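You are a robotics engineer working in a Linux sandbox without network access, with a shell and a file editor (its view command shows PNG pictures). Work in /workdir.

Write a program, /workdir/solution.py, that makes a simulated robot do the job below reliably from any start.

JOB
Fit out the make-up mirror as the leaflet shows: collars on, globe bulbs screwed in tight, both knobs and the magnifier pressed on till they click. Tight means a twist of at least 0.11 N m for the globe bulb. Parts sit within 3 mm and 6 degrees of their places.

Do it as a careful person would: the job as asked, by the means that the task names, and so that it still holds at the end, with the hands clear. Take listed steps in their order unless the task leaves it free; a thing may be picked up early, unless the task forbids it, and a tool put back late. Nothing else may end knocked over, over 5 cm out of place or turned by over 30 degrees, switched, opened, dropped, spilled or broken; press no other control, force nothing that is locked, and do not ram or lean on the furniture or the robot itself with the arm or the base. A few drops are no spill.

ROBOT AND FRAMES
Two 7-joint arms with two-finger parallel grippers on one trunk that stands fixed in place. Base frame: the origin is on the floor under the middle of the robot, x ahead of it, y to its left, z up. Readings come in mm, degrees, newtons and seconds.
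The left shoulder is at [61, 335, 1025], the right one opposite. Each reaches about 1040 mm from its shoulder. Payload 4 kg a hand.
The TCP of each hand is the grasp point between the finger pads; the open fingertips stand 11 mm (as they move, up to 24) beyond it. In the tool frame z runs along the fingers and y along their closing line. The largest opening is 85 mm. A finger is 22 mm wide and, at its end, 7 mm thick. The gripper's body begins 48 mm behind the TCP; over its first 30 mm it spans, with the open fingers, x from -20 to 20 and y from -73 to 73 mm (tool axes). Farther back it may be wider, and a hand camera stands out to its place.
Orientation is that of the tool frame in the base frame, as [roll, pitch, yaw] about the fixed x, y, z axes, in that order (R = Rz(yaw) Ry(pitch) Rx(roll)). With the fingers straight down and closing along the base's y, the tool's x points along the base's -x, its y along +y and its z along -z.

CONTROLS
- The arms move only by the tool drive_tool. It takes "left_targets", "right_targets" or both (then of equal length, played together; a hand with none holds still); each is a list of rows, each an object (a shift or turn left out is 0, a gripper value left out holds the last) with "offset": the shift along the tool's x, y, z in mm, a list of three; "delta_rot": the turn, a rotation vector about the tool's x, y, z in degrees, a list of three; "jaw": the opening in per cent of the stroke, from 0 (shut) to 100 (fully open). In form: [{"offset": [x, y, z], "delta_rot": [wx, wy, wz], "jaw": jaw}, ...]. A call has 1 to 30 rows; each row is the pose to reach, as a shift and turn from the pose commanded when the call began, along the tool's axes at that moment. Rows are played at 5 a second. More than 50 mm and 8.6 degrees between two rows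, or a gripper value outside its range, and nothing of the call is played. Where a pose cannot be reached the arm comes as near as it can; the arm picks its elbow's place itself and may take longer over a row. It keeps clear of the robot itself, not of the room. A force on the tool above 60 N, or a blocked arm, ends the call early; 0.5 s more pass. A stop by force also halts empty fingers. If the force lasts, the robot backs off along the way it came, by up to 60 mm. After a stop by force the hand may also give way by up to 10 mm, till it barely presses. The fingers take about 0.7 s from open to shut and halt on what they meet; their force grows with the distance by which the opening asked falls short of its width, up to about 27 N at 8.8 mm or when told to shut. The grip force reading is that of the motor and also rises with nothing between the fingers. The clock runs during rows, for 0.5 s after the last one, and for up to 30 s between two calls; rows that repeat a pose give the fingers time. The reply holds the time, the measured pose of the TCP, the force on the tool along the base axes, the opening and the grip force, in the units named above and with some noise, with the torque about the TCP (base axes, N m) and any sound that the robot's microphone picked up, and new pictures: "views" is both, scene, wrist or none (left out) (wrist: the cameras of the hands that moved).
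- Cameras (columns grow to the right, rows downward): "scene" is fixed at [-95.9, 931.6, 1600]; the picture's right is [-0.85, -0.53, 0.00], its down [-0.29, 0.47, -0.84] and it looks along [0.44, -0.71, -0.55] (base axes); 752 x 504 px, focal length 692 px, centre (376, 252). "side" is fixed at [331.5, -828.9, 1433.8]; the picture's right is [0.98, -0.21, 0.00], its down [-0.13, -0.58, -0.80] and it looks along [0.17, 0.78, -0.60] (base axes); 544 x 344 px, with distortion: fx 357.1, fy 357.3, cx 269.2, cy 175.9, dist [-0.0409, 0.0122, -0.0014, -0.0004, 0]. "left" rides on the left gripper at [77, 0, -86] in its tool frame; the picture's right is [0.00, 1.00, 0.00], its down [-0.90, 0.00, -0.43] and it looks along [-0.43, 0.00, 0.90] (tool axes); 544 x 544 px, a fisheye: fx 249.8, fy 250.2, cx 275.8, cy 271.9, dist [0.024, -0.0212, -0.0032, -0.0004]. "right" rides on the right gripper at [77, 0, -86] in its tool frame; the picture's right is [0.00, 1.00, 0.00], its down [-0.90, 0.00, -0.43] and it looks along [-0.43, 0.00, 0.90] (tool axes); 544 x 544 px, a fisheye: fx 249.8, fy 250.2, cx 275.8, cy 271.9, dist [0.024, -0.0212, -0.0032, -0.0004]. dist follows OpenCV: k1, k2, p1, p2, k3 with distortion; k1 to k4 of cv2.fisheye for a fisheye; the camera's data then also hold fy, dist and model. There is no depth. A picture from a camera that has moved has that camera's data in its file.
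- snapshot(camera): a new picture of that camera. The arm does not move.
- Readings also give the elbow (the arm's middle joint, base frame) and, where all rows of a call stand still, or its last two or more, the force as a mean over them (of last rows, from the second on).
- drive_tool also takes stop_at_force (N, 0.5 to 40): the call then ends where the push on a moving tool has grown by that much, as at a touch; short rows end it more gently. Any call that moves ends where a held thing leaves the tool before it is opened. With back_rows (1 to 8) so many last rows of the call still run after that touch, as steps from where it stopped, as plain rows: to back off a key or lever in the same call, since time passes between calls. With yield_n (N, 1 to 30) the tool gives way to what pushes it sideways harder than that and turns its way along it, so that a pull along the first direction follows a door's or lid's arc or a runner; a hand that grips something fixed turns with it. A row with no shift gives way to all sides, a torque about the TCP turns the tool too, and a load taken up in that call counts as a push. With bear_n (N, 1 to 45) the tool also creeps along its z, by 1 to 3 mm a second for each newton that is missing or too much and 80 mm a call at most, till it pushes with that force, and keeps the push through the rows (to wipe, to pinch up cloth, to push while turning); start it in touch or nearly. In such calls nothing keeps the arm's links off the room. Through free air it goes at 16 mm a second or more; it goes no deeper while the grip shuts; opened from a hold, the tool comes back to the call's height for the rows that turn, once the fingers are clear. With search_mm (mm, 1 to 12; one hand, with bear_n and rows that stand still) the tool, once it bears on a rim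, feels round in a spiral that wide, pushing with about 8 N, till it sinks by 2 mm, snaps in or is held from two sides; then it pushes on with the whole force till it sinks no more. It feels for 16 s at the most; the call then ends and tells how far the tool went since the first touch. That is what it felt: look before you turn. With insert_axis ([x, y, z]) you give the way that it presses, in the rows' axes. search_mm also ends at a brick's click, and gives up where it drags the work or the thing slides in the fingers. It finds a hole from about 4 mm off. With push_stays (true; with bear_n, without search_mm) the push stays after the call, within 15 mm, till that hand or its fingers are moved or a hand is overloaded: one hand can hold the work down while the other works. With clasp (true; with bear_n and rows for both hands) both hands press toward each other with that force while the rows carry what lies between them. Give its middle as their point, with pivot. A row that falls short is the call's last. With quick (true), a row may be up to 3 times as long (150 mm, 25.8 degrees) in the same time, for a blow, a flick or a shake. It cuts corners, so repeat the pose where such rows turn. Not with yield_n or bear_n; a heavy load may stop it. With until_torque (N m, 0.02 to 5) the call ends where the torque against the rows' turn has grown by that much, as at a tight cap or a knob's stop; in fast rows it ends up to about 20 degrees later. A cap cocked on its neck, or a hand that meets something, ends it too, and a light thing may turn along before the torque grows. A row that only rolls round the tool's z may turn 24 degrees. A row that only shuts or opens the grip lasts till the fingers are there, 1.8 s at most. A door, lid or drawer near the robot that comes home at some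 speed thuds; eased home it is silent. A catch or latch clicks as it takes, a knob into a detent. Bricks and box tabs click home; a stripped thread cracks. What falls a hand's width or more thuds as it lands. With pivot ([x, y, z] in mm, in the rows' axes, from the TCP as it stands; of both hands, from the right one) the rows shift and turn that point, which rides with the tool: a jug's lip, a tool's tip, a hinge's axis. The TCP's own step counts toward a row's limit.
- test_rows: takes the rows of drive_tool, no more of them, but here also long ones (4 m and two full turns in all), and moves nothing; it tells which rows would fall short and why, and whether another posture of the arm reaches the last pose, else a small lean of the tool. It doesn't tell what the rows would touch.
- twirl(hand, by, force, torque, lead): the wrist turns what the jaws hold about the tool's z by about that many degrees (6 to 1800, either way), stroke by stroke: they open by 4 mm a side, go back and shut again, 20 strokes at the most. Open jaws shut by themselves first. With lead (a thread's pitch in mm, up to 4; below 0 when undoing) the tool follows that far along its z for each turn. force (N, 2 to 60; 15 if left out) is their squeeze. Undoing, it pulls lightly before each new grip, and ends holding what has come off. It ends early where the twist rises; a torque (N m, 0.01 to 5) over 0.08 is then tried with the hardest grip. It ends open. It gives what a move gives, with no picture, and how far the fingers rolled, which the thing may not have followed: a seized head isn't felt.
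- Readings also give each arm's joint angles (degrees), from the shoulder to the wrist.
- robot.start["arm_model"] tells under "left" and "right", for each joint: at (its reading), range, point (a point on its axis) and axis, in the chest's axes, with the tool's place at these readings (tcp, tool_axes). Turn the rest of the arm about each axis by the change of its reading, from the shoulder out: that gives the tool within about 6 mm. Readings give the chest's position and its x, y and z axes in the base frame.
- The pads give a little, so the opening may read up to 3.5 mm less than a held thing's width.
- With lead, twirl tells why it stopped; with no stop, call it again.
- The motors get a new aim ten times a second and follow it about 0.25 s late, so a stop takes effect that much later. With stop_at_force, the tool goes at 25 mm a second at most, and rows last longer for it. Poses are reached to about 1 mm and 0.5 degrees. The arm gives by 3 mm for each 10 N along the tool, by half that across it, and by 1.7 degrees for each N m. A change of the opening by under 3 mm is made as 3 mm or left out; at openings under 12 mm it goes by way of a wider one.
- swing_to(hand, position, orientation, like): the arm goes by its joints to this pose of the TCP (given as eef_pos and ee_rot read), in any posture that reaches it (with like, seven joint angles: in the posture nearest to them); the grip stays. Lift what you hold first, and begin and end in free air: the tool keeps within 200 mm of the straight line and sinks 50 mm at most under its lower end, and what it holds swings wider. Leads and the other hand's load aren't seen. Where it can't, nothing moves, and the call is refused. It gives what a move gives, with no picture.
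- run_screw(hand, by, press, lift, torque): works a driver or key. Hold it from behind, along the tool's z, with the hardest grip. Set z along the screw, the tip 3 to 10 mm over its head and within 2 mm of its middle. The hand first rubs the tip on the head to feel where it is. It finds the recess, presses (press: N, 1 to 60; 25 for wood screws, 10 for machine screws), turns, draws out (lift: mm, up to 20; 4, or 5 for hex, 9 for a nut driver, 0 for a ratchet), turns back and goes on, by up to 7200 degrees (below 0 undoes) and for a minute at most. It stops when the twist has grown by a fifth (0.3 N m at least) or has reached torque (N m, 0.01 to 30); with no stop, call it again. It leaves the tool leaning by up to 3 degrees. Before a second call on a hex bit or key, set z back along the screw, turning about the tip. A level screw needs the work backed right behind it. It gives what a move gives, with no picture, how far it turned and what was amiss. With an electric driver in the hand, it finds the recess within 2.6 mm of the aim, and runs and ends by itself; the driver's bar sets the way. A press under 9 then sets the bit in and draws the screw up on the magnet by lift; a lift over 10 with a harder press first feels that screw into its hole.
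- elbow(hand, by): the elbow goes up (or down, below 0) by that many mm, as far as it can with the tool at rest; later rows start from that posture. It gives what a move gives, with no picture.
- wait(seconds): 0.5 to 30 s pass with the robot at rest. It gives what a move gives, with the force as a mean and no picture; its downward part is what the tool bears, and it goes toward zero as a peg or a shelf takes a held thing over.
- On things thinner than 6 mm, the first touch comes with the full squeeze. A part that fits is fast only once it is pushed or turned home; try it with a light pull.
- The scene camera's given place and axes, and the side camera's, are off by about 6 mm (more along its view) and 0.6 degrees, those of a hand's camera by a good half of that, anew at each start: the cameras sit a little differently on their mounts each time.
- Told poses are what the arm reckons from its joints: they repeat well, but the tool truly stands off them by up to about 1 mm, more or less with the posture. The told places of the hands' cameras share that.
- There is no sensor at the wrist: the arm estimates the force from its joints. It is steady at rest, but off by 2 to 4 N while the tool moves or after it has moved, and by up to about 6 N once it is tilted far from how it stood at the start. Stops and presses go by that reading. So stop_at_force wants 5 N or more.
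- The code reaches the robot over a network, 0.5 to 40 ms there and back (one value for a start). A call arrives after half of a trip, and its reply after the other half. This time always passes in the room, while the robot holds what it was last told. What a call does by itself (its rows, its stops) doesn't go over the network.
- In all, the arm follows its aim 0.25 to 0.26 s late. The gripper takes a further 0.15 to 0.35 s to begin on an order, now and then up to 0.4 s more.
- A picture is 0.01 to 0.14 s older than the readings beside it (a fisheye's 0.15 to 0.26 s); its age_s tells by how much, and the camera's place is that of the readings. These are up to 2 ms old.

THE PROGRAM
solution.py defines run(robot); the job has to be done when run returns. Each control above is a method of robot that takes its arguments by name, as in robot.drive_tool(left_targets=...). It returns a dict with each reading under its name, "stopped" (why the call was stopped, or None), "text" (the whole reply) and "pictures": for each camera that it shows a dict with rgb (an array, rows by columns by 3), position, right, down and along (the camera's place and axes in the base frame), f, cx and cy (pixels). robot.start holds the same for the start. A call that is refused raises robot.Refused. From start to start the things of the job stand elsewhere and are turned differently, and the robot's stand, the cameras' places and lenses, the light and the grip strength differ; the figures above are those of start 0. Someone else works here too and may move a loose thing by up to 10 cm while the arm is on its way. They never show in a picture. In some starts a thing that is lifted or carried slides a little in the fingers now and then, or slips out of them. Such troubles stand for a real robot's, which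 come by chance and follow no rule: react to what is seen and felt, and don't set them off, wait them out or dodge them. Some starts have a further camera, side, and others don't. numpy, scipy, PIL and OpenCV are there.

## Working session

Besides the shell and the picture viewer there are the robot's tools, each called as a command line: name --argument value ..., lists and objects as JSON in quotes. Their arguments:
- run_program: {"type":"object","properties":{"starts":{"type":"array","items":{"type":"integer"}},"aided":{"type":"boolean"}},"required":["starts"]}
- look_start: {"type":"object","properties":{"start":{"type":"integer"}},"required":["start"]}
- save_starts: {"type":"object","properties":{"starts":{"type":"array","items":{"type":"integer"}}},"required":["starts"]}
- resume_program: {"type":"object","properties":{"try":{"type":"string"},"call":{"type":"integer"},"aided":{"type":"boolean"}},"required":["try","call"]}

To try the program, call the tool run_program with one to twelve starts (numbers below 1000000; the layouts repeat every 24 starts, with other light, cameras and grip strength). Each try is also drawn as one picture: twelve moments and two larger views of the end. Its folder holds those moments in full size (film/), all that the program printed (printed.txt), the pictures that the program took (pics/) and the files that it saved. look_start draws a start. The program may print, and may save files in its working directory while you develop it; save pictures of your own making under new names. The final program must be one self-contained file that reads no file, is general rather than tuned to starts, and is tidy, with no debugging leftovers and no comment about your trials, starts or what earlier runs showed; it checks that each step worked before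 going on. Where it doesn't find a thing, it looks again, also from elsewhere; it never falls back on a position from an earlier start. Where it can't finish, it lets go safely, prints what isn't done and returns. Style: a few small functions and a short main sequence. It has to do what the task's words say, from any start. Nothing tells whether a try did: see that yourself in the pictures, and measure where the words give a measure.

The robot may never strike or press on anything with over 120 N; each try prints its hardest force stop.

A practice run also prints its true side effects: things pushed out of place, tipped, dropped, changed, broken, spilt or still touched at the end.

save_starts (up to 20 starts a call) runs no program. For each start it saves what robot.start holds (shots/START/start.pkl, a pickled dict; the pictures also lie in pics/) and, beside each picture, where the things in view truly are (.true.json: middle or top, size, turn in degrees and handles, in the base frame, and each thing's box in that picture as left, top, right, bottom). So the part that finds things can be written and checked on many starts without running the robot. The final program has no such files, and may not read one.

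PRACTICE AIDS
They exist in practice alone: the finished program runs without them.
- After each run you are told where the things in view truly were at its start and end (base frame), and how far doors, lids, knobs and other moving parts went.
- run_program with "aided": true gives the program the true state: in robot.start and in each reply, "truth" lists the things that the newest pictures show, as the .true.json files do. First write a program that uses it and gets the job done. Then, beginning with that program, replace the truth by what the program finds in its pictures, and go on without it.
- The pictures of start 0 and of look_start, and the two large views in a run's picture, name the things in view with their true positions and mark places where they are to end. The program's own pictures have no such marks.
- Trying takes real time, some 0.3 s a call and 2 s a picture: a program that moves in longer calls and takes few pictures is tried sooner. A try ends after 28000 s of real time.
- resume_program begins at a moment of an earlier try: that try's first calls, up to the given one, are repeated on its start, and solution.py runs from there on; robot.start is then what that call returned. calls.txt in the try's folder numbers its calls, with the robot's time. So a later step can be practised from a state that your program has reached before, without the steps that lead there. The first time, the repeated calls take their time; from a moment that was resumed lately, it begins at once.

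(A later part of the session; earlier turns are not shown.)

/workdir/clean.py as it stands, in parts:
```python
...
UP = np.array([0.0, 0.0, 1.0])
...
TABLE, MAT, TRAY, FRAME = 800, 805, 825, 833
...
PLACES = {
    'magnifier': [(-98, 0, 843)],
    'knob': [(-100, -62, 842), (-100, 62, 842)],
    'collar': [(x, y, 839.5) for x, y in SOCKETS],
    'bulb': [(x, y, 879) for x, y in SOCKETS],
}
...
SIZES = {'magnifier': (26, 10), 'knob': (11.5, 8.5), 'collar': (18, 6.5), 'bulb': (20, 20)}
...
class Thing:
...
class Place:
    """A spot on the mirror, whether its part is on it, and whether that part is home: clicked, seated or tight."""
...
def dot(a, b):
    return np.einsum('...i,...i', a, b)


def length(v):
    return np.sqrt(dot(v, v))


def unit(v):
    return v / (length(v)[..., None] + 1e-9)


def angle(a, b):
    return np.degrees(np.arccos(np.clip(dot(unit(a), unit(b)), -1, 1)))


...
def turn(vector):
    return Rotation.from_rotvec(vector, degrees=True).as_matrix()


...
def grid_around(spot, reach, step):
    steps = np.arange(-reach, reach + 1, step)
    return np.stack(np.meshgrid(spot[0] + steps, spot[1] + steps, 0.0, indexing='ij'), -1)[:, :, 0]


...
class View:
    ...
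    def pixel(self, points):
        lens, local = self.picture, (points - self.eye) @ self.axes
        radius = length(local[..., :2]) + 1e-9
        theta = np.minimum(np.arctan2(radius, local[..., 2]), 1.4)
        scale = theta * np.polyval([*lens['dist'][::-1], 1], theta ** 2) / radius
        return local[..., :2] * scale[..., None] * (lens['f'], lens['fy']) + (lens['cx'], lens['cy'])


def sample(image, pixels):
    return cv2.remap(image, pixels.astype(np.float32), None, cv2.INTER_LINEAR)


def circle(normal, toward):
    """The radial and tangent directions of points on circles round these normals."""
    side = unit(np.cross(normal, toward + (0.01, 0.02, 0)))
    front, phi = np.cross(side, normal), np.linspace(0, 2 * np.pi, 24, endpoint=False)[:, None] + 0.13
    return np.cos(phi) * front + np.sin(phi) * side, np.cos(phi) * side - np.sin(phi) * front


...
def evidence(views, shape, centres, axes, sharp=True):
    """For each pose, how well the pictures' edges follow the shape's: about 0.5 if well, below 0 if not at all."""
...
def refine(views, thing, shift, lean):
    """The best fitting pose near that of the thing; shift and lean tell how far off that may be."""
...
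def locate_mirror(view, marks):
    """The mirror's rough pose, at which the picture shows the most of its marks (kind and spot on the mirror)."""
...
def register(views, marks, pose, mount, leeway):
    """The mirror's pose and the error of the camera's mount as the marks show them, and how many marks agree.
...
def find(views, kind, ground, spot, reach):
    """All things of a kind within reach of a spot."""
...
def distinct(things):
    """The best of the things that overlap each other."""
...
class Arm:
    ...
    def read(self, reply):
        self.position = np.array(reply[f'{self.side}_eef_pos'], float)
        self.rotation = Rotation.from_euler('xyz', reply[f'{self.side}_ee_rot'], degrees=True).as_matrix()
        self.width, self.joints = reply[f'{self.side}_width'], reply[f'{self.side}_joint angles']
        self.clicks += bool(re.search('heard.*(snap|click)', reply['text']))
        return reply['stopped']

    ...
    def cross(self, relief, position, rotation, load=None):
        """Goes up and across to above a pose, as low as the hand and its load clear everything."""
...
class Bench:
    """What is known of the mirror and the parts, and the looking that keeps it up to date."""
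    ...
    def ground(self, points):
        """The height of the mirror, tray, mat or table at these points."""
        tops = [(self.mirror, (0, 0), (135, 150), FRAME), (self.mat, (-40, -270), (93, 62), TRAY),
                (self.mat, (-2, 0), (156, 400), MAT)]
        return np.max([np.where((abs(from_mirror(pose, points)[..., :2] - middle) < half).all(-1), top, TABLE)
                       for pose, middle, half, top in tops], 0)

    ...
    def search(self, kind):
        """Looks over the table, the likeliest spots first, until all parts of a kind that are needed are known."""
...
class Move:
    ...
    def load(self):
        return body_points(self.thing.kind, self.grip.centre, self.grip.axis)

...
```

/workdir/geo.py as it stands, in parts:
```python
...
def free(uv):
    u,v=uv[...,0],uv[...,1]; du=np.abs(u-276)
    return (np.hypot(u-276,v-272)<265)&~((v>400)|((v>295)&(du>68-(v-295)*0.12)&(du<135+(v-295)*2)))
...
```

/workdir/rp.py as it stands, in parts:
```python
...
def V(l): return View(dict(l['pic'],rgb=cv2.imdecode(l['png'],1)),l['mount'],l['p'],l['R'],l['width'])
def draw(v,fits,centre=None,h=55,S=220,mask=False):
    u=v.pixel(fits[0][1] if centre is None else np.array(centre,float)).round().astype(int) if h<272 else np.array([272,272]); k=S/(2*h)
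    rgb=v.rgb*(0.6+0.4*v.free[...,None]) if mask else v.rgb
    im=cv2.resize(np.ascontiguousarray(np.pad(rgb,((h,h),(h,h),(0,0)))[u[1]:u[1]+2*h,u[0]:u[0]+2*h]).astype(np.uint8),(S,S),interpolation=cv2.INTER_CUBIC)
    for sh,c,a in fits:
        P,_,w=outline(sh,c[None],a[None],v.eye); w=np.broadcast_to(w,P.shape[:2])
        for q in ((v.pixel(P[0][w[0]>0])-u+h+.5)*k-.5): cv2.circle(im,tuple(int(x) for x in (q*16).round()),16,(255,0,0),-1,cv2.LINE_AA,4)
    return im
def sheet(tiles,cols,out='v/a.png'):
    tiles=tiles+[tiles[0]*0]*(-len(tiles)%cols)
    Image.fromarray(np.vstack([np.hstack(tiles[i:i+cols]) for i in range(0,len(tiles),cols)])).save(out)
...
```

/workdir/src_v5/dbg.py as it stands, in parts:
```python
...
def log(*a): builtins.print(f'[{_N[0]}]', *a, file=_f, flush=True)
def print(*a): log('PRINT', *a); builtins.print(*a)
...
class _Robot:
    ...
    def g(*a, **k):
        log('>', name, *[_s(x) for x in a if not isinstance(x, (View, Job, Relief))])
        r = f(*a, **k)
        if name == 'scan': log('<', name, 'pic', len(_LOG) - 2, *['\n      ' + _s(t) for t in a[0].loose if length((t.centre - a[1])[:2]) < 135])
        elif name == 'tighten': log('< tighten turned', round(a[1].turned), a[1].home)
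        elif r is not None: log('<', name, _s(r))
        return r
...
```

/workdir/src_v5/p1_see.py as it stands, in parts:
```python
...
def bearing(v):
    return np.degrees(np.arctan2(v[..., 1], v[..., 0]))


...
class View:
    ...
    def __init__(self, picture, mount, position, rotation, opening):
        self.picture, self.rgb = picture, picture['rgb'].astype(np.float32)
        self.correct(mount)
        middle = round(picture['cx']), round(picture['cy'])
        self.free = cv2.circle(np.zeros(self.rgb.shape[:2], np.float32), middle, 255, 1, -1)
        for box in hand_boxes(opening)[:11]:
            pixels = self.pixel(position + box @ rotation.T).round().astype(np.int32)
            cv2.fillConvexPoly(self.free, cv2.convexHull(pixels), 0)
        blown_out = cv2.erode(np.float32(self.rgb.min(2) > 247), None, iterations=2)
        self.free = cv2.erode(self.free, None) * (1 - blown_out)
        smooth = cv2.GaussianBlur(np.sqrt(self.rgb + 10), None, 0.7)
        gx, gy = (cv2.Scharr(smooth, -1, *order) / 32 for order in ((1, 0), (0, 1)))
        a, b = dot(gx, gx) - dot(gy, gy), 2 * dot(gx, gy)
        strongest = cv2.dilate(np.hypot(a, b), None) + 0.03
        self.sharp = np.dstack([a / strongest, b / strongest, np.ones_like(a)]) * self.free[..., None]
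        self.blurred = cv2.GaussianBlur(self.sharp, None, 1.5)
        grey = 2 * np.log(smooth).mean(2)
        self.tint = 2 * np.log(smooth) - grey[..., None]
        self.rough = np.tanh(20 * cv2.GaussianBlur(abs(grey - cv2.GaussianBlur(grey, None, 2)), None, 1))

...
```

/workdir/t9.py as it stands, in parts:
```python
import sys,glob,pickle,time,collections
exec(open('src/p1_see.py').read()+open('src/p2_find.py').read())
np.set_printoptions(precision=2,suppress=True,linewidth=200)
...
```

View /workdir/v/a.png

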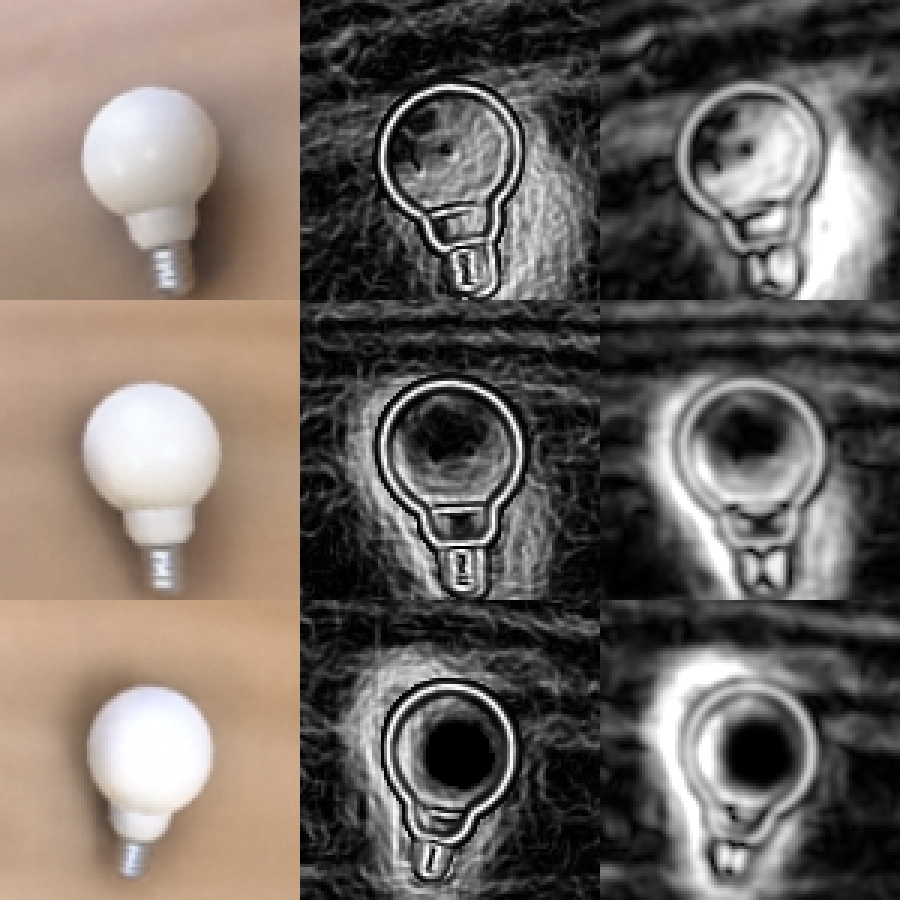

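```bash
cd /workdir && cat mkbench.py; echo ------; cat b12.py; echo -----; cat b13.py; ls -la *.pkl; ls runs | cut -c1-3 | sort | uniq -c | tr '\n' ' '; du -sh runs; df -h . | tail -1
```

```text
from rp import *
cal=pickle.load(open('cal.pkl','rb')); cases=[]
def pack(l,mount): 
    pic={k:l[k] for k in ('position','right','down','along','f','fy','cx','cy','dist')} if 'pic' not in l else l['pic']
    return dict(pic=pic,png=l['png'] if 'png' in l else cv2.imencode('.png',l['rgb'])[1],mount=mount,p=l['p'],R=l['R'],width=l['width'])
for r in sorted(glob.glob('runs/01[01]_*')):
    L=pickle.load(open(r+'/log.pkl','rb'))
    C=[l for l in L if l['tag']=='close' and l['side']=='right']
    for a,b in zip(C[::2],C[1::2]):
        ls=[pack(l,cal[r,'right'][3:]) for l in (a,b)]; t=a['thing']; pose=cal[r,'right'][:3]
        F=find([V(l) for l in ls],'bulb',pose,np.array(t['centre']),30); f=max(F,key=lambda f:f.score)
        cases.append(dict(name=r[5:],ls=ls,globe=f.centre,truth=np.array(t['centre']),tilt=t['tilt'],pose=pose))
for r in sorted(glob.glob('runs/01[56]_*')):
    L=pickle.load(open(r+'/log.pkl','rb')); seen={}
    for i,(a,b) in enumerate(zip(L,L[1:])):
        for sh,c,ax in a['fits']:
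            if sh=='stem' and any(s=='stem' and (c==c2).all() for s,c2,_ in b['fits']):
                ts=[t for t in b['truth']+a['truth'] if 'bulb' in t['name'] and abs(length(t['centre']-c)-12)<5 and t['tilt']>30]
                if not ts: continue
                k=tuple(ts[0]['centre']); seen[k]=seen.get(k,0)+1
                if seen[k]>5: continue
                m=[t for l in L for t in l['truth'] or [] if 'mirror' in t['name']][0]['centre']
                cases.append(dict(name=r[5:]+f'/{i}',ls=[pack(l,l['mount']) for l in (a,b)],globe=c,truth=np.array(ts[0]['centre']),tilt=ts[0]['tilt'],pose=np.array([m[0],m[1],0.])))
pickle.dump(cases,open('bench.pkl','wb')); print(len(cases))
------
# bulb candidates with features, at normal and raised exposure
from rp import *
S=pickle.load(open('scans.pkl','rb')); part=int(sys.argv[1]); res=[]
clean.SURE['bulb']=0.12
last=None
for k,(d,i,pose,spot) in enumerate(S):
    if k%4!=part: continue
    if d!=last: L=pickle.load(open(d+'/log.pkl','rb')); last=d
    if not L[i]['truth']: continue
    T={}
    for l in (L[i],L[i+1]):
        for t in l['truth']:
            if 'bulb' in t['name']: T[tuple((np.array(t['centre'])/5).round())]=t
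    T=[np.array(t['centre'],float) for t in T.values()]
    for gain in ((1,) if 'start30' in d else (1,1.55)):
        vs=[]
        for l in (L[i],L[i+1]):
            rgb=np.clip(cv2.imdecode(l['png'],1)*float(gain),0,255).astype(np.uint8)
            vs.append(View(dict(l['pic'],rgb=rgb),l['mount'],l['p'],l['R'],l['width']))
        F=distinct(find(vs,'bulb',pose,spot,125)); got=[]
        for f in F:
            true=any(9<length(f.centre-t)<15 for t in T)
            sat=[]; sc=[]; ins=[]
            for v in vs:
                P,_,_=outline('bulb',f.centre[None],UP[None],v.eye); px=v.pixel(P)
                white=cv2.erode((v.rgb.min(2)>247).astype(np.float32),None)
                sat.append((sample(white,px)*sample(v.free,px)).mean()); sc.append(evidence([v],'bulb',f.centre[None],UP[None])[0])
                ins.append(inner(v,v.rough,f.centre[None],9)[0])
            res.append(dict(d=d,i=i,gain=gain,true=true,c=f.centre,score=f.score,sat=sat,sc=sc,rough=ins,h=f.centre[2]-ground(pose,f.centre)))
        for t in T:
            if length((t-spot)[:2])<100 and t[2]<860 and not any(9<length(f.centre-t)<15 for f in F):
                res.append(dict(d=d,i=i,gain=gain,true='missed',c=t))
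pickle.dump(res,open(f'b12_{part}.pkl','wb'))
-----
from rp import *
R=sum([pickle.load(open(f'b12_{k}.pkl','rb')) for k in range(4)],[])
for g in (1,1.55):
    r=[x for x in R if x['gain']==g]; print('gain',g,'missed',[(x['d'][5:],x['i'],x['c'].tolist()) for x in r if x['true']=='missed'][:8],sum(x['true']=='missed' for x in r))
    T=[x for x in r if x['true'] is True]; F=[x for x in r if x['true'] is False]; print(len(T),len(F))
    for w in (0,0.15,0.3,0.45):
        f=lambda q:np.array([x['score']+w*np.mean(x['sat']) for x in q])
        print(' w',w,'true pct',np.percentile(f(T),[0,1,5,10,50]).round(2).tolist(),'false',np.percentile(f(F),[50,90,95,99,100]).round(2).tolist(), [(th,int((f(T)<th).sum()),int((f(F)>th).sum())) for th in (0.22,0.26,0.3,.34)])
    for x in sorted(F,key=lambda x:-x['score'])[:8]: print('   F',x['d'][5:],x['i'],x['c'],round(x['score'],2),np.round(x['sat'],2).tolist(),round(x['h']),np.round(x['rough'],2).tolist())
-rw-r--r-- 1 agent agent    72350 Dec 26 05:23 b12_0.pkl
-rw-r--r-- 1 agent agent    61574 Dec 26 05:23 b12_1.pkl
-rw-r--r-- 1 agent agent    69691 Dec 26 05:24 b12_2.pkl
-rw-r--r-- 1 agent agent    71590 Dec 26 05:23 b12_3.pkl
-rw-r--r-- 1 agent agent 84317633 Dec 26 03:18 bench.pkl
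-rw-r--r-- 1 agent agent     3387 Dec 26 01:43 cal.pkl
-rw-r--r-- 1 agent agent    24469 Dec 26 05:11 scans.pkl
-rw-r--r-- 1 agent agent    89068 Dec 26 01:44 t2.pkl
-rw-r--r-- 1 agent agent    21016 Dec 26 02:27 t9.pkl
      1 003       1 004       1 005       1 006       1 007       1 008       1 009       2 010      12 011       1 012       1 013       1 014       1 015       6 016       8 017      12 018       1 022       8 023      12 024      12 025      12 026       6 027      12 028 14G	runs
/dev/vda        252G   16G   67G  19% /
```

```bash
cd /workdir && ls runs/028_start20001 && grep -m3 -E '> pick|> set_down' runs/028_start20001/out.txt | cut -c1-400; grep -m2 '> set_down' runs/028_start20001/out.txt; grep -m4 register runs/028_start20001/out.txt; grep -m1 -A8 '> scan' runs/028_start20001/out.txt | cut -c1-120
```

```text
calls.txt
film
film.png
log.pkl
out.txt
pics
printed.txt
solution.py
[57] > pick (<magnifier [582.1 419.7 814.3] tilt 0 az 0 s 0.56>, left, <grip tilt 10 w 52 c 0.1>, R(lean 10 to 10 yaw 10), R(lean 10 to -30 yaw -30))
[89] > pick (<knob [476.9 418.8 814.5] tilt 0 az 0 s 0.62>, left, <grip tilt 20 w 23.0 c 0.2>, R(lean 20 to 10 yaw 10), R(lean 20 to -90 yaw -90))
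[122] > pick (<knob [654.7 419.5 814.5] tilt 0 az 0 s 0.58>, left, <grip tilt 15 w 23.0 c 1.5>, R(lean 15 to 10 yaw 10), R(lean 15 to 0 yaw 0))
[1027] > set_down (<bulb [ 662.9 -112.4  825. ] tilt 102 az 38 s 0.54>, right, <grip tilt 90 w 13 c 1.0>, R(lean 15 to -106 yaw 39), R(lean 16 to -38 yaw -1)) ([ 539.7 -406.2  830.2], R(lean 16 to -38 yaw -1)) <bulb [ 582.9 -409.6  820.7] tilt 77 az -0 s 0.00>
[22]   register [1, 2, 3] [625.3  70.    0.1] moved [5.3 1.  1.1] n 17 [ 2.9 -1.8 10.7 -0.3 -0.3 -0. ]
[40]   register [4, 5, 6] [625.   70.3  -0.2] moved [-0.3  0.2 -0.3] n 18 [-1.7 -2.8 -2.9  0.2  0.1 -0.1]
[69]   register [12] [624.7  69.6  -0.3] moved [-0.3 -0.7 -0. ] n 3 
[81]   register [13] [625.   70.   -0.3] moved [0.3 0.4 0. ] n 7 
[40] > scan [541.2 350.6 820. ]
[41]    . drive l 1  t 68.8 [595.4, 67.4, 976.5] w 85.3 F [ 1.4 -1.1 -1.3] Mz 0.14 q [ 32  31   9  79  -6  55 -68]
[42]    . drive l 8  t 71.0 [432.0, 288.0, 977.1] w 85.3 F [ 0.2 -0.4 -0.9] Mz -0.15 q [ 13   4   5 118   3  43 -12]
[43]    . drive l 2  t 71.9 [431.8, 286.8, 939.7] w 85.3 F [ 0.2 -1.4  0. ] Mz 0.21 q [ 13   8   5 123   3  35 -13]
[44]    . drive l 1  t 72.7 [431.8, 286.8, 939.9] w 85.3 F [ 0.2 -1.4  0.1] Mz 0.21 q [ 13   8   5 123   3  35 -13]
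[46]    . drive l 4  t 74.2 [427.4, 407.0, 939.4] w 85.3 F [ 0.3 -1.9  0.5] Mz 0.04 q [ -6   8  10 123  -8  36  20]
[47]    . drive l 1  t 74.9 [427.6, 406.5, 939.7] w 85.3 F [ 0.2 -1.9  0.5] Mz 0.04 q [ -6   8  10 123  -8  36  19]
[48] < scan pic 7 
      <collar [514.8 284.5 811.5] tilt 0 az 0 s 0.66> 
```

```bash
cd /workdir && cat > mkb2.py <<'E'
from rp import *
import re
vec=lambda s: np.array([float(x) for x in s.split()])
out=[]
for d in sorted(glob.glob('runs/02[4568]_*')):
    ev=[]; mirror=mat=None; filled=False
    for ln in open(d+'/out.txt'):
        m=re.match(r'\[(\d+)\]\s+(.*)',ln)
        if not m: continue
        s=m[2]
        if s.startswith('register'):
            mirror=vec(re.findall(r'\[([^\]]*)\]',s)[1]); 
            if not filled: mat=mirror
        elif s.startswith('> inspect'): filled=True
        elif s.startswith('> scan'): spot=vec(re.findall(r'\[([^\]]*)\]',s)[0])
        elif s.startswith('< scan'): ev.append(('scan',int(s.split()[3]),spot,mirror,mat))
        elif s.startswith('> pick'): k,c=re.search(r'<(\w+) \[([^\]]*)\]',s).groups(); ev.append(('pick',k,vec(c)))
        elif s.startswith('> set_down'): k,c=re.findall(r'<(\w+) \[([^\]]*)\]',s)[-1]; ev.append(('down',k,vec(c)))
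        elif s.startswith('TROUBLE') and 'no loose' not in s: ev.append(('trouble',[e for e in ev if e[0]=='pick'][-1][1]))
    for i,e in enumerate(ev):
        if e[0]!='scan': continue
        T=[]; dead=set(); downs=[]
        for f in ev[i+1:]:
            if f[0]=='trouble': dead.add(f[1])
            elif f[0]=='down': downs.append(f[2])
            elif f[0]=='pick' and not any(length(f[2]-x)<30 for x in downs) and not any(length(f[2]-t[1])<15 for t in T):
                T.append((f[1],f[2],f[1] not in dead))
        out.append(dict(d=d,i=e[1],spot=e[2],mirror=e[3],mat=e[4],T=T))
pickle.dump(out,open('b2.pkl','wb')); print(len(out), sum(1 for o in out for k,c,ok in o['T'] if ok and length((c-o['spot'])[:2])<110))
E
python mkb2.py
cat > f2.py <<'E'
# coarse-stage benchmark: for each true part near a scan, does the local find get it?
from rp import *
import importlib
B=pickle.load(open('b2.pkl','rb')); part=int(sys.argv[1]); names=sys.argv[2].split(',')
import variants
class Bn: pass
res={n:[] for n in names}; last=None
for k,o in enumerate(B):
    if (hash(0)+sorted({x['d'] for x in B}).index(o['d']))%2!=part: continue
    T=[(kind,c) for kind,c,ok in o['T'] if ok and length((c-o['spot'])[:2])<110]
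    if not T: continue
    if o['d']!=last: L=pickle.load(open(o['d']+'/log.pkl','rb')); last=o['d']
    vs=[V(L[o['i']]),V(L[o['i']+1])]; b=Bn(); b.mirror,b.mat=o['mirror'],o['mat']; g=lambda p: Bench.ground(b,p)
    for v in vs: v.blur0=v.blurred
    for n in names:
        getattr(variants,n)(vs)
        for kind,c in T:
            sp=o['spot']+np.round((c-o['spot'])/2.5)*2.5
            F=clean.find(vs,kind,g,sp,15)
            f=max(F,key=lambda f:f.score) if F else None
            res[n].append((o['d'][5:],o['i'],kind,c,None if f is None else f.centre,0 if f is None else f.score))
pickle.dump(res,open(f'f2_{part}.pkl','wb'))
E
cat > variants.py <<'E'
import clean, cv2, numpy as np
from clean import *
G=cv2.GaussianBlur
def base(vs):
    for v in vs: v.blurred=v.blur0
def mix(vs):
    for v in vs: v.blurred=G(v.sharp,None,0.9)
def ridge(vs):
    for v in vs:
        m=np.hypot(v.sharp[...,0],v.sharp[...,1]); low=cv2.erode(G(m,None,0.7),np.ones((5,5)))
        w=np.clip(1-low/(m+1e-3),0,1); s=v.sharp.copy(); s[...,:2]*=w[...,None]; v.blurred=G(s,None,1.5)
def wide(vs):
    for v in vs:
        smooth = G(np.sqrt(v.rgb + 10), None, 0.7)
        gx, gy = (cv2.Scharr(smooth, -1, *order) / 32 for order in ((1, 0), (0, 1)))
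        a, b = dot(gx, gx) - dot(gy, gy), 2 * dot(gx, gy)
        st=cv2.dilate(np.hypot(a, b), None) + 0.15
        v.blurred=G(np.dstack([a / st, b / st, np.ones_like(a)]) * v.free[..., None],None,1.5)
E
cat > f3.py <<'E'
from rp import *
R=[pickle.load(open(f'f2_{k}.pkl','rb')) for k in (0,1)]
for n in R[0]:
    r=R[0][n]+R[1][n]; print(n)
    for kind in SIZES:
        x=[e for e in r if e[2]==kind]; miss=[e for e in x if e[4] is None]; off=[e for e in x if e[4] is not None and length((e[4]-e[3])[:2])>3]
        sc=np.array([e[5] for e in x if e[4] is not None])
        print('  ',kind,len(x),'missed',len(miss),'off',len(off),'score pct',np.percentile(sc,[1,5,50]).round(2).tolist(),[(e[0],e[1]) for e in (miss+off)[:int(sys.argv[1]) if len(sys.argv)>1 else 0]])
E
export OMP_NUM_THREADS=1 OPENBLAS_NUM_THREADS=1; time (python f2.py 0 base & python f2.py 1 base; wait); python f3.py 8
```

```text
1135 2481
base
   magnifier 96 missed 2 off 0 score pct [0.42, 0.43, 0.54] [('026_start6005', 19), ('026_start6005', 21)]
   knob 226 missed 0 off 0 score pct [0.52, 0.53, 0.62] []
   collar 1220 missed 0 off 1 score pct [0.58, 0.61, 0.65] [('025_start263', 44)]
   bulb 939 missed 13 off 23 score pct [0.4, 0.49, 0.6] [('024_start226', 91), ('024_start226', 103), ('024_start226', 113), ('025_start253', 88), ('025_start258', 78), ('028_start20001', 110), ('028_start20001', 114), ('028_start20001', 126)]
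real	3m20.525s
user	6m24.205s
sys	0m2.487s
```

```bash
cd /workdir && export OMP_NUM_THREADS=1 OPENBLAS_NUM_THREADS=1; python f3.py 40 | tail -1; time (python f2.py 0 mix,ridge,wide & python f2.py 1 mix,ridge,wide; wait); python f3.py 14
```

```text
   bulb 939 missed 13 off 23 score pct [0.4, 0.49, 0.6] [('024_start226', 91), ('024_start226', 103), ('024_start226', 113), ('025_start253', 88), ('025_start258', 78), ('028_start20001', 110), ('028_start20001', 114), ('028_start20001', 126), ('028_start20001', 154), ('028_start20001', 179), ('028_start20001', 224), ('028_start20001', 266), ('028_start20005', 88), ('025_start244', 55), ('025_start256', 54), ('026_start1000', 54), ('026_start8007', 64), ('026_start8007', 68), ('028_start20002', 93), ('028_start20008', 54), ('024_start219', 58), ('024_start219', 84), ('025_start255', 54), ('025_start255', 58), ('025_start259', 54), ('025_start259', 56), ('026_start10009', 60), ('026_start4003', 54), ('026_start4003', 56), ('028_start20007', 64), ('028_start20007', 68), ('028_start20007', 91), ('028_start20011', 54), ('028_start20011', 56), ('028_start20011', 79), ('028_start20011', 79)]
mix
   magnifier 96 missed 2 off 0 score pct [0.42, 0.43, 0.54] [('026_start6005', 19), ('026_start6005', 21)]
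   knob 226 missed 0 off 0 score pct [0.52, 0.53, 0.62] []
   collar 1220 missed 0 off 1 score pct [0.58, 0.61, 0.65] [('025_start263', 44)]
   bulb 939 missed 7 off 23 score pct [0.4, 0.49, 0.6] [('025_start253', 88), ('025_start258', 78), ('028_start20001', 126), ('028_start20001', 154), ('028_start20001', 266), ('028_start20001', 323), ('028_start20005', 88), ('025_start244', 55), ('025_start256', 54), ('026_start1000', 54), ('026_start8007', 64), ('026_start8007', 68), ('028_start20002', 93), ('028_start20008', 54)]
ridge
   magnifier 96 missed 2 off 0 score pct [0.42, 0.43, 0.54] [('026_start6005', 19), ('026_start6005', 21)]
   knob 226 missed 0 off 0 score pct [0.52, 0.53, 0.62] []
   collar 1220 missed 0 off 1 score pct [0.58, 0.61, 0.65] [('025_start263', 44)]
   bulb 939 missed 5 off 22 score pct [0.42, 0.48, 0.6] [('025_start253', 88), ('025_start258', 78), ('028_start20001', 126), ('028_start20001', 234), ('028_start20005', 88), ('025_start244', 55), ('025_start256', 54), ('026_start1000', 54), ('026_start8007', 64), ('026_start8007', 68), ('028_start20008', 54), ('024_start219', 58), ('024_start219', 84), ('025_start255', 54)]
wide
   magnifier 96 missed 2 off 0 score pct [0.4, 0.43, 0.54] [('026_start6005', 19), ('026_start6005', 21)]
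   knob 226 missed 0 off 0 score pct [0.52, 0.53, 0.62] []
   collar 1220 missed 0 off 1 score pct [0.58, 0.61, 0.65] [('025_start263', 44)]
   bulb 939 missed 3 off 22 score pct [0.42, 0.49, 0.6] [('025_start253', 88), ('025_start258', 78), ('028_start20005', 88), ('025_start244', 55), ('025_start256', 54), ('026_start1000', 54), ('026_start8007', 64), ('026_start8007', 68), ('028_start20008', 54), ('024_start219', 58), ('024_start219', 84), ('025_start255', 54), ('025_start255', 58), ('025_start259', 54)]
real	9m30.414s
user	18m28.938s
sys	0m2.517s
```

```bash
cd /workdir && cat > f4.py <<'E'
from rp import *
R=[pickle.load(open(f'f2_{k}.pkl','rb')) for k in (0,1)]; n=sys.argv[1]
r=R[0][n]+R[1][n]; T=[]
bad=[e for e in r if e[4] is None]+[e for e in r if e[4] is not None and length((e[4]-e[3])[:2])>3]
for e in bad:
    print(e[0],e[1],e[2],e[3],None if e[4] is None else e[4]-e[3],round(e[5],2))
for e in bad[:12]:
    L=load(e[0].replace('_start',':'))
    T+=[draw(V(L[e[1]+j]),[(e[2],e[3] if e[4] is None else e[4],UP)],e[3],h=55,S=165,mask=True) for j in (0,1)]
sheet(T,8)
E
python f4.py wide
```

```text
025_start253 88 bulb [ 712.8 -514.9  820.1] None 0
025_start258 78 bulb [ 621.5 -551.7  819.7] None 0
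026_start6005 19 magnifier [566.3 -26.1 849.3] None 0
026_start6005 21 magnifier [566.3 -26.1 849.3] None 0
028_start20005 88 bulb [ 708.5 -495.9  820. ] None 0
025_start244 55 bulb [ 703.5 -348.2  826.1] [-6.2 -6.6 -0.6] 0.5
025_start256 54 bulb [ 527.4 -347.6  826. ] [ 4.3  8.1 -0.3] 0.5
026_start1000 54 bulb [ 529.1 -350.1  825. ] [3. 8. 1.] 0.51
026_start8007 64 bulb [ 562.7 -462.3  825. ] [-11.8   4.5   1.2] 0.63
026_start8007 68 bulb [ 562.7 -462.3  825. ] [-11.7   4.6   0.9] 0.6
028_start20008 54 bulb [ 529.  -349.3  825. ] [3.7 8.  0.3] 0.49
024_start219 58 bulb [ 597.4 -514.6  819.9] [-2.2 -9.8 -0.1] 0.55
024_start219 84 bulb [ 597.4 -514.6  819.9] [-2.3 -9.7 -0.4] 0.53
025_start255 54 bulb [ 563.7 -462.3  825.5] [-11.9   4.2   0.2] 0.67
025_start255 58 bulb [ 563.7 -462.3  825.5] [-11.7   4.4  -0.3] 0.61
025_start259 54 bulb [ 660.9 -443.6  824.7] [ 2.9 -7.9  0.9] 0.53
025_start259 56 bulb [ 770.8 -446.5  825.3] [-4.8 -7.8 -0.1] 0.62
025_start263 44 collar [648.4  92.7 810.4] [-3.7  0.6  2. ] 0.65
026_start10009 60 bulb [ 711.1 -502.1  820. ] [ 3.9  2.4 -0.7] 0.49
026_start4003 54 bulb [ 660.2 -442.8  825. ] [ 3.3 -8.9 -0.1] 0.56
026_start4003 56 bulb [ 770.2 -446.5  825. ] [-5.2 -7.2 -0. ] 0.62
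028_start20007 64 bulb [ 564.9 -462.4  825. ] [-11.7   3.6  -0.9] 0.65
028_start20007 68 bulb [ 564.9 -462.4  825. ] [-12.2   4.2   0.4] 0.59
028_start20007 91 bulb [ 564.9 -462.4  825. ] [-12.2   4.2   0.1] 0.61
028_start20011 54 bulb [ 661.2 -442.   825. ] [ 3.5 -8.1 -0. ] 0.55
028_start20011 56 bulb [ 770.8 -445.3  825. ] [-4.4 -7.4  0.1] 0.58
028_start20011 79 bulb [ 770.8 -445.3  825. ] [-4.5 -7.1  0.3] 0.6
028_start20011 79 bulb [ 661.2 -442.   825. ] [ 3.2 -8.3  0.3] 0.6
```

View /workdir/v/a.png

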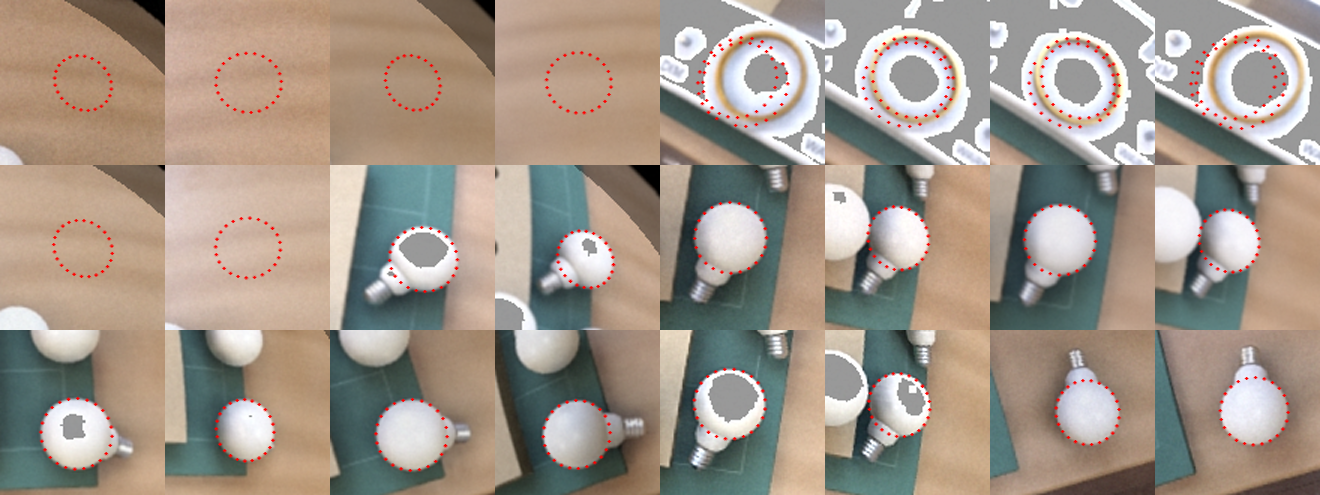

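```bash
cd /workdir && cat > f5.py <<'E'
from rp import *
import variants,re
part=int(sys.argv[1]); vec=lambda s: np.array([float(x) for x in s.split()])
class Bn: pass
res=[]
for k,d in enumerate(sorted(glob.glob('runs/02[4568]_*'))):
    if k%2!=part: continue
    L=pickle.load(open(d+'/log.pkl','rb')); txt=open(d+'/out.txt').read()
    regs=[(eval(a),vec(b)) for a,b in re.findall(r'register (\[[^\]]*\]) \[([^\]]*)\]',txt)]
    b=Bn(); b.places=[Place(kind, spot) for kind, spots in PLACES.items() for spot in spots]
    marks=Bench.marks(b); row={'d':d[5:]}
    for n in ('base','wide'):
        def VV(i):
            v=V(L[i]); v.blur0=v.blurred; getattr(variants,n)([v]); return v
        for p in b.places: p.home=False
        p0=locate_mirror(VV(0),marks); r=register([VV(i) for i in regs[0][0]],marks,p0,np.zeros(6),(8,8,12,1))
        for p in b.places: p.home=True
        idx,pose=regs[-1]; v=VV(idx[0]); r2=register([v],Bench.marks(b),pose+(1.5,-1.5,0),L[idx[0]]['mount'],(2,.5,.01,.001))
        b.mirror=b.mat=pose; g=lambda p: Bench.ground(b,p)
        nb=sum(any(length((f.centre-p.part(pose).centre)[:2])<12 for f in find([v],'bulb',g,p.part(pose).centre+(3,2,0),12)) for p in b.places if p.kind=='bulb')
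        row[n]=(length((p0-regs[0][1])[:2]),length((r[0]-regs[0][1])[:2]),r[2],length((r2[0]-pose)[:2]),r2[2],nb)
    res.append(row)
pickle.dump(res,open(f'f5_{part}.pkl','wb'))
E
export OMP_NUM_THREADS=1 OPENBLAS_NUM_THREADS=1; time (python f5.py 0 & python f5.py 1; wait); python - <<'E'
import pickle,numpy as np
np.set_printoptions(precision=2,suppress=True)
R=sum([pickle.load(open(f'/workdir/f5_{k}.pkl','rb')) for k in (0,1)],[])
for n in ('base','wide'):
    A=np.array([r[n] for r in R]); print(n,'min',A.min(0),'mean',A.mean(0),'max',A.max(0))
E
```

```text
base min [ 0.57  0.01 17.    0.01  7.    5.  ] mean [ 4.26  0.04 17.54  0.1   7.98  5.33] max [13.3   0.08 18.    0.26  9.    6.  ]
wide min [ 0.57  0.01 17.    0.02  7.    5.  ] mean [ 4.29  0.04 17.54  0.11  7.92  5.4 ] max [13.3   0.1  18.    0.26  9.    6.  ]
real	1m45.576s
user	3m24.414s
sys	0m2.721s
```

```bash
cd /workdir && python - <<'E'
import re
p='src/p1_see.py'; s=open(p).read()
old=s[s.index("        strongest = cv2.dilate"):s.index("        grey = 2 * np.log")]
new='''        strongest = cv2.dilate(np.hypot(a, b), None)
        edges = [np.dstack([a, b, strongest + faint]) * (self.free / (strongest + faint))[..., None]
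                 for faint in (0.03, 0.15)]
        self.sharp, self.blurred = edges[0], cv2.GaussianBlur(edges[1], None, 1.5)
'''
s=s.replace(old,new); open(p,'w').write(s)
E
./mk.sh
cat > mkt.py <<'E'
from rp import *
import re
out=[]
for d in sorted(glob.glob('runs/027_*')):
    L=pickle.load(open(d+'/log.pkl','rb'))
    for ln in open(d+'/out.txt'):
        if 'SAMPLE' not in ln: continue
        _,_,kind,i,rest=ln.split(' ',4); c,a,s,m=[np.array(eval('['+x+']')) for x in re.findall(r'\[([^\]]*)\]',rest)]; i=int(i)
        T=[t for l in (L[i],L[i+1]) for t in l['truth'] if kind in t['name']]
        t=min(T,key=lambda t:length(np.array(t['centre'])-c))
        out.append(dict(d=d[5:],i=i,kind=kind,c=np.array(t['centre'],float),a=a,spot=s,mirror=m,tilt=t['tilt'],t=t,ls=[{k:v for k,v in l.items() if k!='fits'} for l in (L[i],L[i+1])],aim=c))
pickle.dump(out,open('top.pkl','wb'))
for o in out[::3]: print(o['d'],o['kind'],o['c']-o['aim'],o['tilt'],round(bearing(o['a'])),{k:v for k,v in o['t'].items() if k not in('name','centre','tilt','box')})
sheet([draw(V(l),[],o['c'],h=28,S=140) for o in out[::3] for l in o['ls']],10)
E
python mkt.py
```

```text
1033 clean.py
027_start27 knob [-2.  -0.7 -1.5] 90 115 {'size': [24.0, 23.0, 17.0], 'yaw': 26.0, 'foot_top_z': [796.0, 826.0]}
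027_start27 knob [ 1.6  2.2 -1.5] 90 -54 {'size': [24.0, 23.0, 17.0], 'yaw': -143.0, 'foot_top_z': [796.0, 826.0]}
027_start27 collar [ 2.   0.2 -1. ] 90 86 {'size': [36.0, 36.0, 13.0], 'yaw': -5.0, 'foot_top_z': [804.0, 842.0]}
027_start30 knob [ 0.3 -0.3 -1.5] 90 138 {'size': [24.0, 23.0, 17.0], 'yaw': 47.0, 'foot_top_z': [800.0, 823.0]}
027_start30 knob [ 2.   1.5 -1.5] 90 -59 {'size': [24.0, 23.0, 17.0], 'yaw': 31.0, 'foot_top_z': [800.0, 833.0]}
027_start30 collar [-0.2  0.3 -2. ] 90 -75 {'size': [36.0, 36.0, 13.0], 'yaw': -165.0, 'foot_top_z': [800.0, 844.0]}
027_start35 knob [-2.6  0.6 -1.5] 90 36 {'size': [24.0, 23.0, 17.0], 'yaw': 126.0, 'foot_top_z': [796.0, 826.0]}
027_start35 knob [-2.   3.2 -1.5] 90 -61 {'size': [24.0, 23.0, 17.0], 'yaw': 28.0, 'foot_top_z': [796.0, 826.0]}
027_start35 collar [-1.6  1.  -1. ] 90 90 {'size': [36.0, 36.0, 13.0], 'yaw': 0.0, 'foot_top_z': [798.0, 848.0]}
027_start35 collar [ 0.7  0.3 -1. ] 90 73 {'size': [36.0, 36.0, 13.0], 'yaw': -17.0, 'foot_top_z': [802.0, 844.0]}
027_start42 knob [ 1.6  0.9 -1.5] 90 -70 {'size': [24.0, 23.0, 17.0], 'yaw': -160.0, 'foot_top_z': [796.0, 826.0]}
027_start42 knob [ 1.7  2.9 -1.5] 90 -49 {'size': [24.0, 23.0, 17.0], 'yaw': 43.0, 'foot_top_z': [800.0, 823.0]}
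027_start42 collar [-1.7  1.  -1. ] 90 52 {'size': [36.0, 36.0, 13.0], 'yaw': -38.0, 'foot_top_z': [798.0, 848.0]}
027_start42 collar [-2.4  0.5 -1. ] 90 -101 {'size': [36.0, 36.0, 13.0], 'yaw': 169.0, 'foot_top_z': [797.0, 839.0]}
027_start45 knob [ 1.6 -3.2 -1.5] 90 30 {'size': [24.0, 23.0, 17.0], 'yaw': 119.0, 'foot_top_z': [805.0, 828.0]}
027_start45 knob [ 0.2 -1.5 -1.5] 90 114 {'size': [24.0, 23.0, 17.0], 'yaw': 25.0, 'foot_top_z': [796.0, 826.0]}
027_start45 collar [-2.4 -0.2 -1. ] 90 112 {'size': [36.0, 36.0, 13.0], 'yaw': 21.0, 'foot_top_z': [798.0, 848.0]}
027_start45 collar [ 0.8  0.8 -1. ] 90 121 {'size': [36.0, 36.0, 13.0], 'yaw': -149.0, 'foot_top_z': [799.0, 847.0]}
027_start47 knob [-1.3 -1.  -1.5] 90 -54 {'size': [24.0, 23.0, 17.0], 'yaw': -142.0, 'foot_top_z': [800.0, 823.0]}
027_start47 knob [-1.7 -1.9 -1.5] 90 90 {'size': [24.0, 23.0, 17.0], 'yaw': 1.0, 'foot_top_z': [801.0, 831.0]}
027_start47 collar [ 1.4 -3.2 -1. ] 90 -150 {'size': [36.0, 36.0, 13.0], 'yaw': 120.0, 'foot_top_z': [802.0, 844.0]}
```

View /workdir/v/a.png

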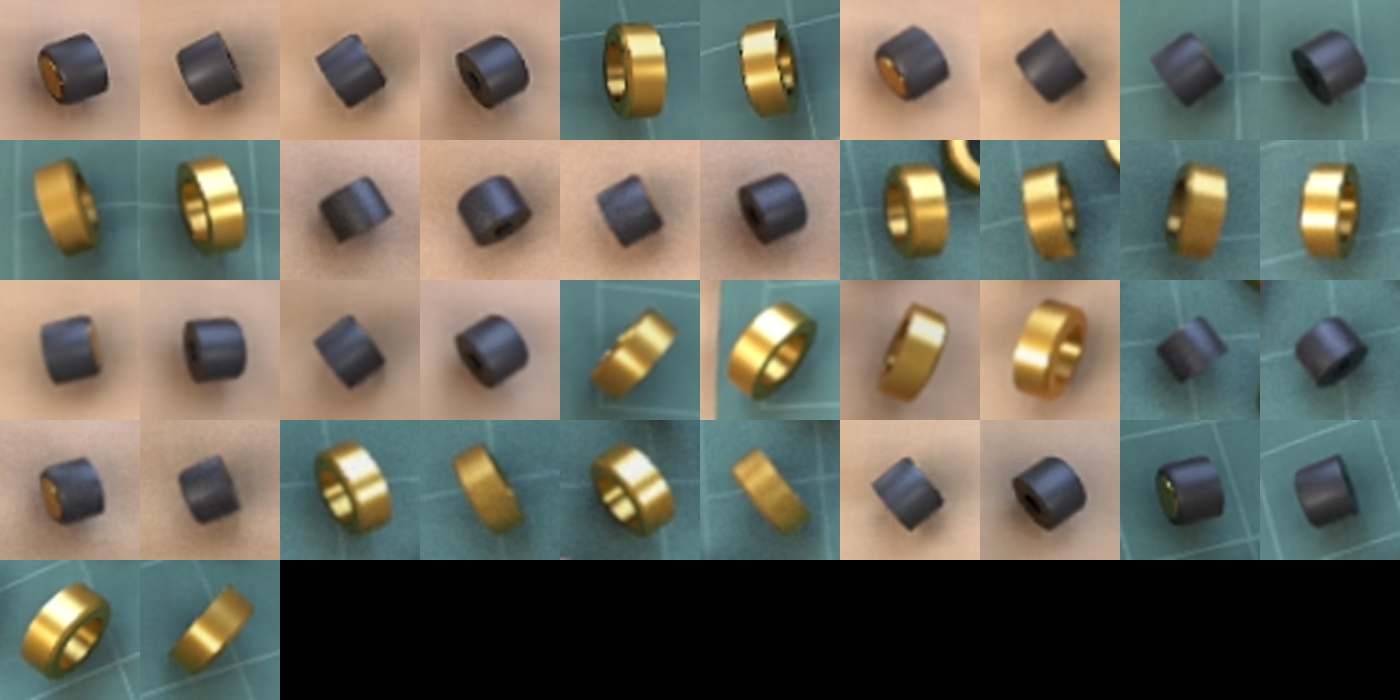

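```bash
cd /workdir && cat > top1.py <<'E'
from rp import *
_outline=clean.outline
def outline(shape, centres, axes, eye):
    if not shape.startswith('toppled'): return _outline(shape,centres,axes,eye)
    kind=shape.split()[1]; radius,half=SIZES[kind]
    centres, axes = centres[:, None], axes[:, None]; sight = eye - centres
    radial,tangents=circle(axes,sight)
    ends=np.where((dot(radial,sight)>radius)==(dot(axes,sight)>0),-half,half)[...,None]
    flanks=np.linspace(-half,half,12)[:,None]*.85*axes+radius*np.resize((1,-1),(12,1))*unit(np.cross(axes,sight))
    return centres+np.hstack([(radius-.3)*radial+ends*axes,flanks]),np.hstack([tangents,axes+0*flanks]),1
clean.outline=outline
import rp; rp.outline=outline
def find_top(views,kind,ground,spot,reach,n=12):
    grid=grid_around(spot,reach,2.5); inside=length((grid-spot)[...,:2])<=reach
    points=grid[inside]+(np.maximum(ground(grid[inside]),MAT-2)+SIZES[kind][0])[:,None]*UP
    guesses=[]; sh='toppled '+kind
    for heading in range(0,180,15):
        axis=turn(heading*UP)[:,0]
        scores=np.zeros(inside.shape,np.float32); scores[inside]=evidence(views,sh,points,axis+0*points,sharp=False)
        peaks=((scores==cv2.dilate(scores,np.ones((7,7))))&(scores>0.03))[inside]
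        guesses+=[Thing(sh,p,axis,s) for p,s in zip(points[peaks],scores[inside][peaks])]
    return [refine(views,g,(2,2,2),8) for g in distinct(guesses)[:n]]
def feats(vs,f):
    kind=f.kind.split()[1]; r,h=SIZES[kind]; out=[]
    for v in vs:
        P=outline(f.kind,f.centre[None],f.axis[None],v.eye)[0][0]-f.centre
        px=v.pixel(f.centre+np.multiply.outer((0.7,1.4),P)); 
        t=np.median(sample(v.tint,px),1); g=np.median(sample(np.log(v.rgb+10).mean(2),px),1)
        out.append([(t[0]-t[1])@(1,0,-1),g[0]-g[1],t[0]@(1,0,-1)])
    return np.mean(out,0)
class Bn: pass
if __name__=='__main__':
    D=pickle.load(open('top.pkl','rb')); part=int(sys.argv[1]); res=[]
    for o in D[part::2]:
        vs=[V(l) for l in o['ls']]; b=Bn(); b.mirror=b.mat=o['mirror']; g=lambda p: Bench.ground(b,p)
        t0=time.time(); F=find_top(vs,o['kind'],g,o['spot'],125)
        others=[(t['name'],np.array(t['centre']),t['tilt']) for l in o['ls'] for t in l['truth']]
        for f in F:
            nm=min(others,key=lambda t:length(t[1]-f.centre)); dist=length(nm[1]-f.centre)
            res.append(dict(d=o['d'],i=o['i'],kind=o['kind'],f=f,true=length(f.centre-o['c'])<6,err=f.centre-o['c'],aerr=(bearing(f.axis)-o['t']['yaw'])%180-90,near=(nm[0],round(dist),nm[2]),feats=feats(vs,f),t=time.time()-t0))
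    pickle.dump(res,open(f'top1_{part}.pkl','wb'))
E
cat > top2.py <<'E'
from rp import *
np.set_printoptions(precision=2)
R=sum([pickle.load(open(f'top1_{k}.pkl','rb')) for k in (0,1)],[])
D=pickle.load(open('top.pkl','rb'))
for kind in ('knob','collar'):
    T=[r for r in R if r['kind']==kind and r['true']]; F=[r for r in R if r['kind']==kind and not r['true'] and not (kind in r['near'][0] and r['near'][2]>45 and r['near'][1]<6)]
    print(kind,len({(r['d'],r['i']) for r in T}),'of',sum(o['kind']==kind for o in D),'time',np.mean([r['t'] for r in T]).round(1))
    A=np.array([[r['f'].score,length(r['err'][:2]),r['err'][2],abs(r['aerr']),abs(angle(r['f'].axis,UP)-90),*r['feats']] for r in T]); print(np.percentile(A,[0,10,50,90,100],axis=0))
    for r in sorted(F,key=lambda r:-r['f'].score)[:10]: print('  F',r['d'],r['i'],r['f'].centre.round(),round(r['f'].score,2),r['near'],r['feats'])
E
export OMP_NUM_THREADS=1 OPENBLAS_NUM_THREADS=1; time (python top1.py 0 & python top1.py 1; wait); python top2.py
```

```text
knob 36 of 36 time 1.8
[[ 0.45  0.02 -0.1   0.04  0.05 -0.4  -0.84 -0.14]
 [ 0.48  0.23  0.09  0.13  0.2  -0.35 -0.78 -0.11]
 [ 0.58  0.68  0.83  0.44  0.77 -0.28 -0.69 -0.02]
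 [ 0.62  1.58  1.54  1.25  1.89  0.21 -0.46  0.05]
 [ 0.64  1.79  1.92  1.55  4.27  0.3  -0.3   0.08]]
  F 027_start30 23 [516. 253. 817.] 0.46 ('brass collar', 7, 0) [-0.29 -0.64  0.12]
  F 027_start47 23 [717. 208. 817.] 0.46 ('brass collar', 8, 0) [ 0.36 -0.05  0.41]
  F 027_start45 18 [612. 204. 823.] 0.44 ('brass collar', 13, 0) [ 0.42 -0.16  0.3 ]
  F 027_start30 21 [581. 253. 816.] 0.44 ('brass collar', 6, 0) [-0.26 -0.6   0.16]
  F 027_start45 18 [675. 202. 821.] 0.44 ('brass collar', 11, 0) [ 0.62 -0.4   0.53]
  F 027_start30 25 [580. 253. 818.] 0.43 ('brass collar', 7, 0) [-0.21 -0.58  0.22]
  F 027_start30 23 [577. 188. 822.] 0.43 ('brass collar', 12, 0) [ 0.5  -0.41  0.47]
  F 027_start35 16 [635. 237. 822.] 0.43 ('brass collar', 12, 0) [ 0.49 -0.43  0.42]
  F 027_start42 23 [626. 253. 822.] 0.43 ('brass collar', 12, 0) [ 0.58 -0.36  0.47]
  F 027_start47 27 [699. 151. 812.] 0.43 ('brass collar', 4, 0) [0.11 0.03 0.19]
collar 27 of 27 time 1.9
[[ 0.44  0.13 -1.11  0.03  0.18  0.6  -0.46  0.64]
 [ 0.47  0.27 -0.55  0.06  0.2   0.81 -0.31  0.67]
 [ 0.51  0.85  0.24  0.35  0.82  1.03 -0.11  0.75]
 [ 0.54  1.5   0.75  0.78  1.2   1.15 -0.03  0.89]
 [ 0.56  2.17  1.04  1.22  2.68  1.22  0.04  0.94]]
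  F 027_start30 34 [582. 185. 810.] 0.61 ('brass collar', 2, 0) [ 1.11 -0.13  0.84]
  F 027_start45 36 [680. 136. 812.] 0.59 ('brass collar', 1, 0) [1.06 0.03 0.69]
  F 027_start30 32 [582. 250. 812.] 0.58 ('brass collar', 2, 0) [0.83 0.12 0.57]
  F 027_start35 41 [564. 135. 812.] 0.57 ('brass collar', 1, 0) [ 1.06 -0.21  0.77]
  F 027_start45 45 [680. 135. 812.] 0.57 ('brass collar', 1, 0) [1.04 0.13 0.7 ]
  F 027_start30 32 [664. 247. 812.] 0.57 ('brass collar', 1, 0) [1.05 0.09 0.79]
  F 027_start45 34 [780. 132. 812.] 0.56 ('brass collar', 1, 0) [ 1.06 -0.07  0.71]
  F 027_start35 32 [629. 135. 813.] 0.56 ('brass collar', 2, 0) [1.12 0.07 0.82]
  F 027_start45 38 [779. 133. 812.] 0.54 ('brass collar', 2, 0) [1.02 0.   0.68]
  F 027_start30 34 [517. 250. 811.] 0.54 ('brass collar', 2, 0) [1.07 0.13 0.81]
real	1m4.251s
user	2m0.595s
sys	0m2.986s
```

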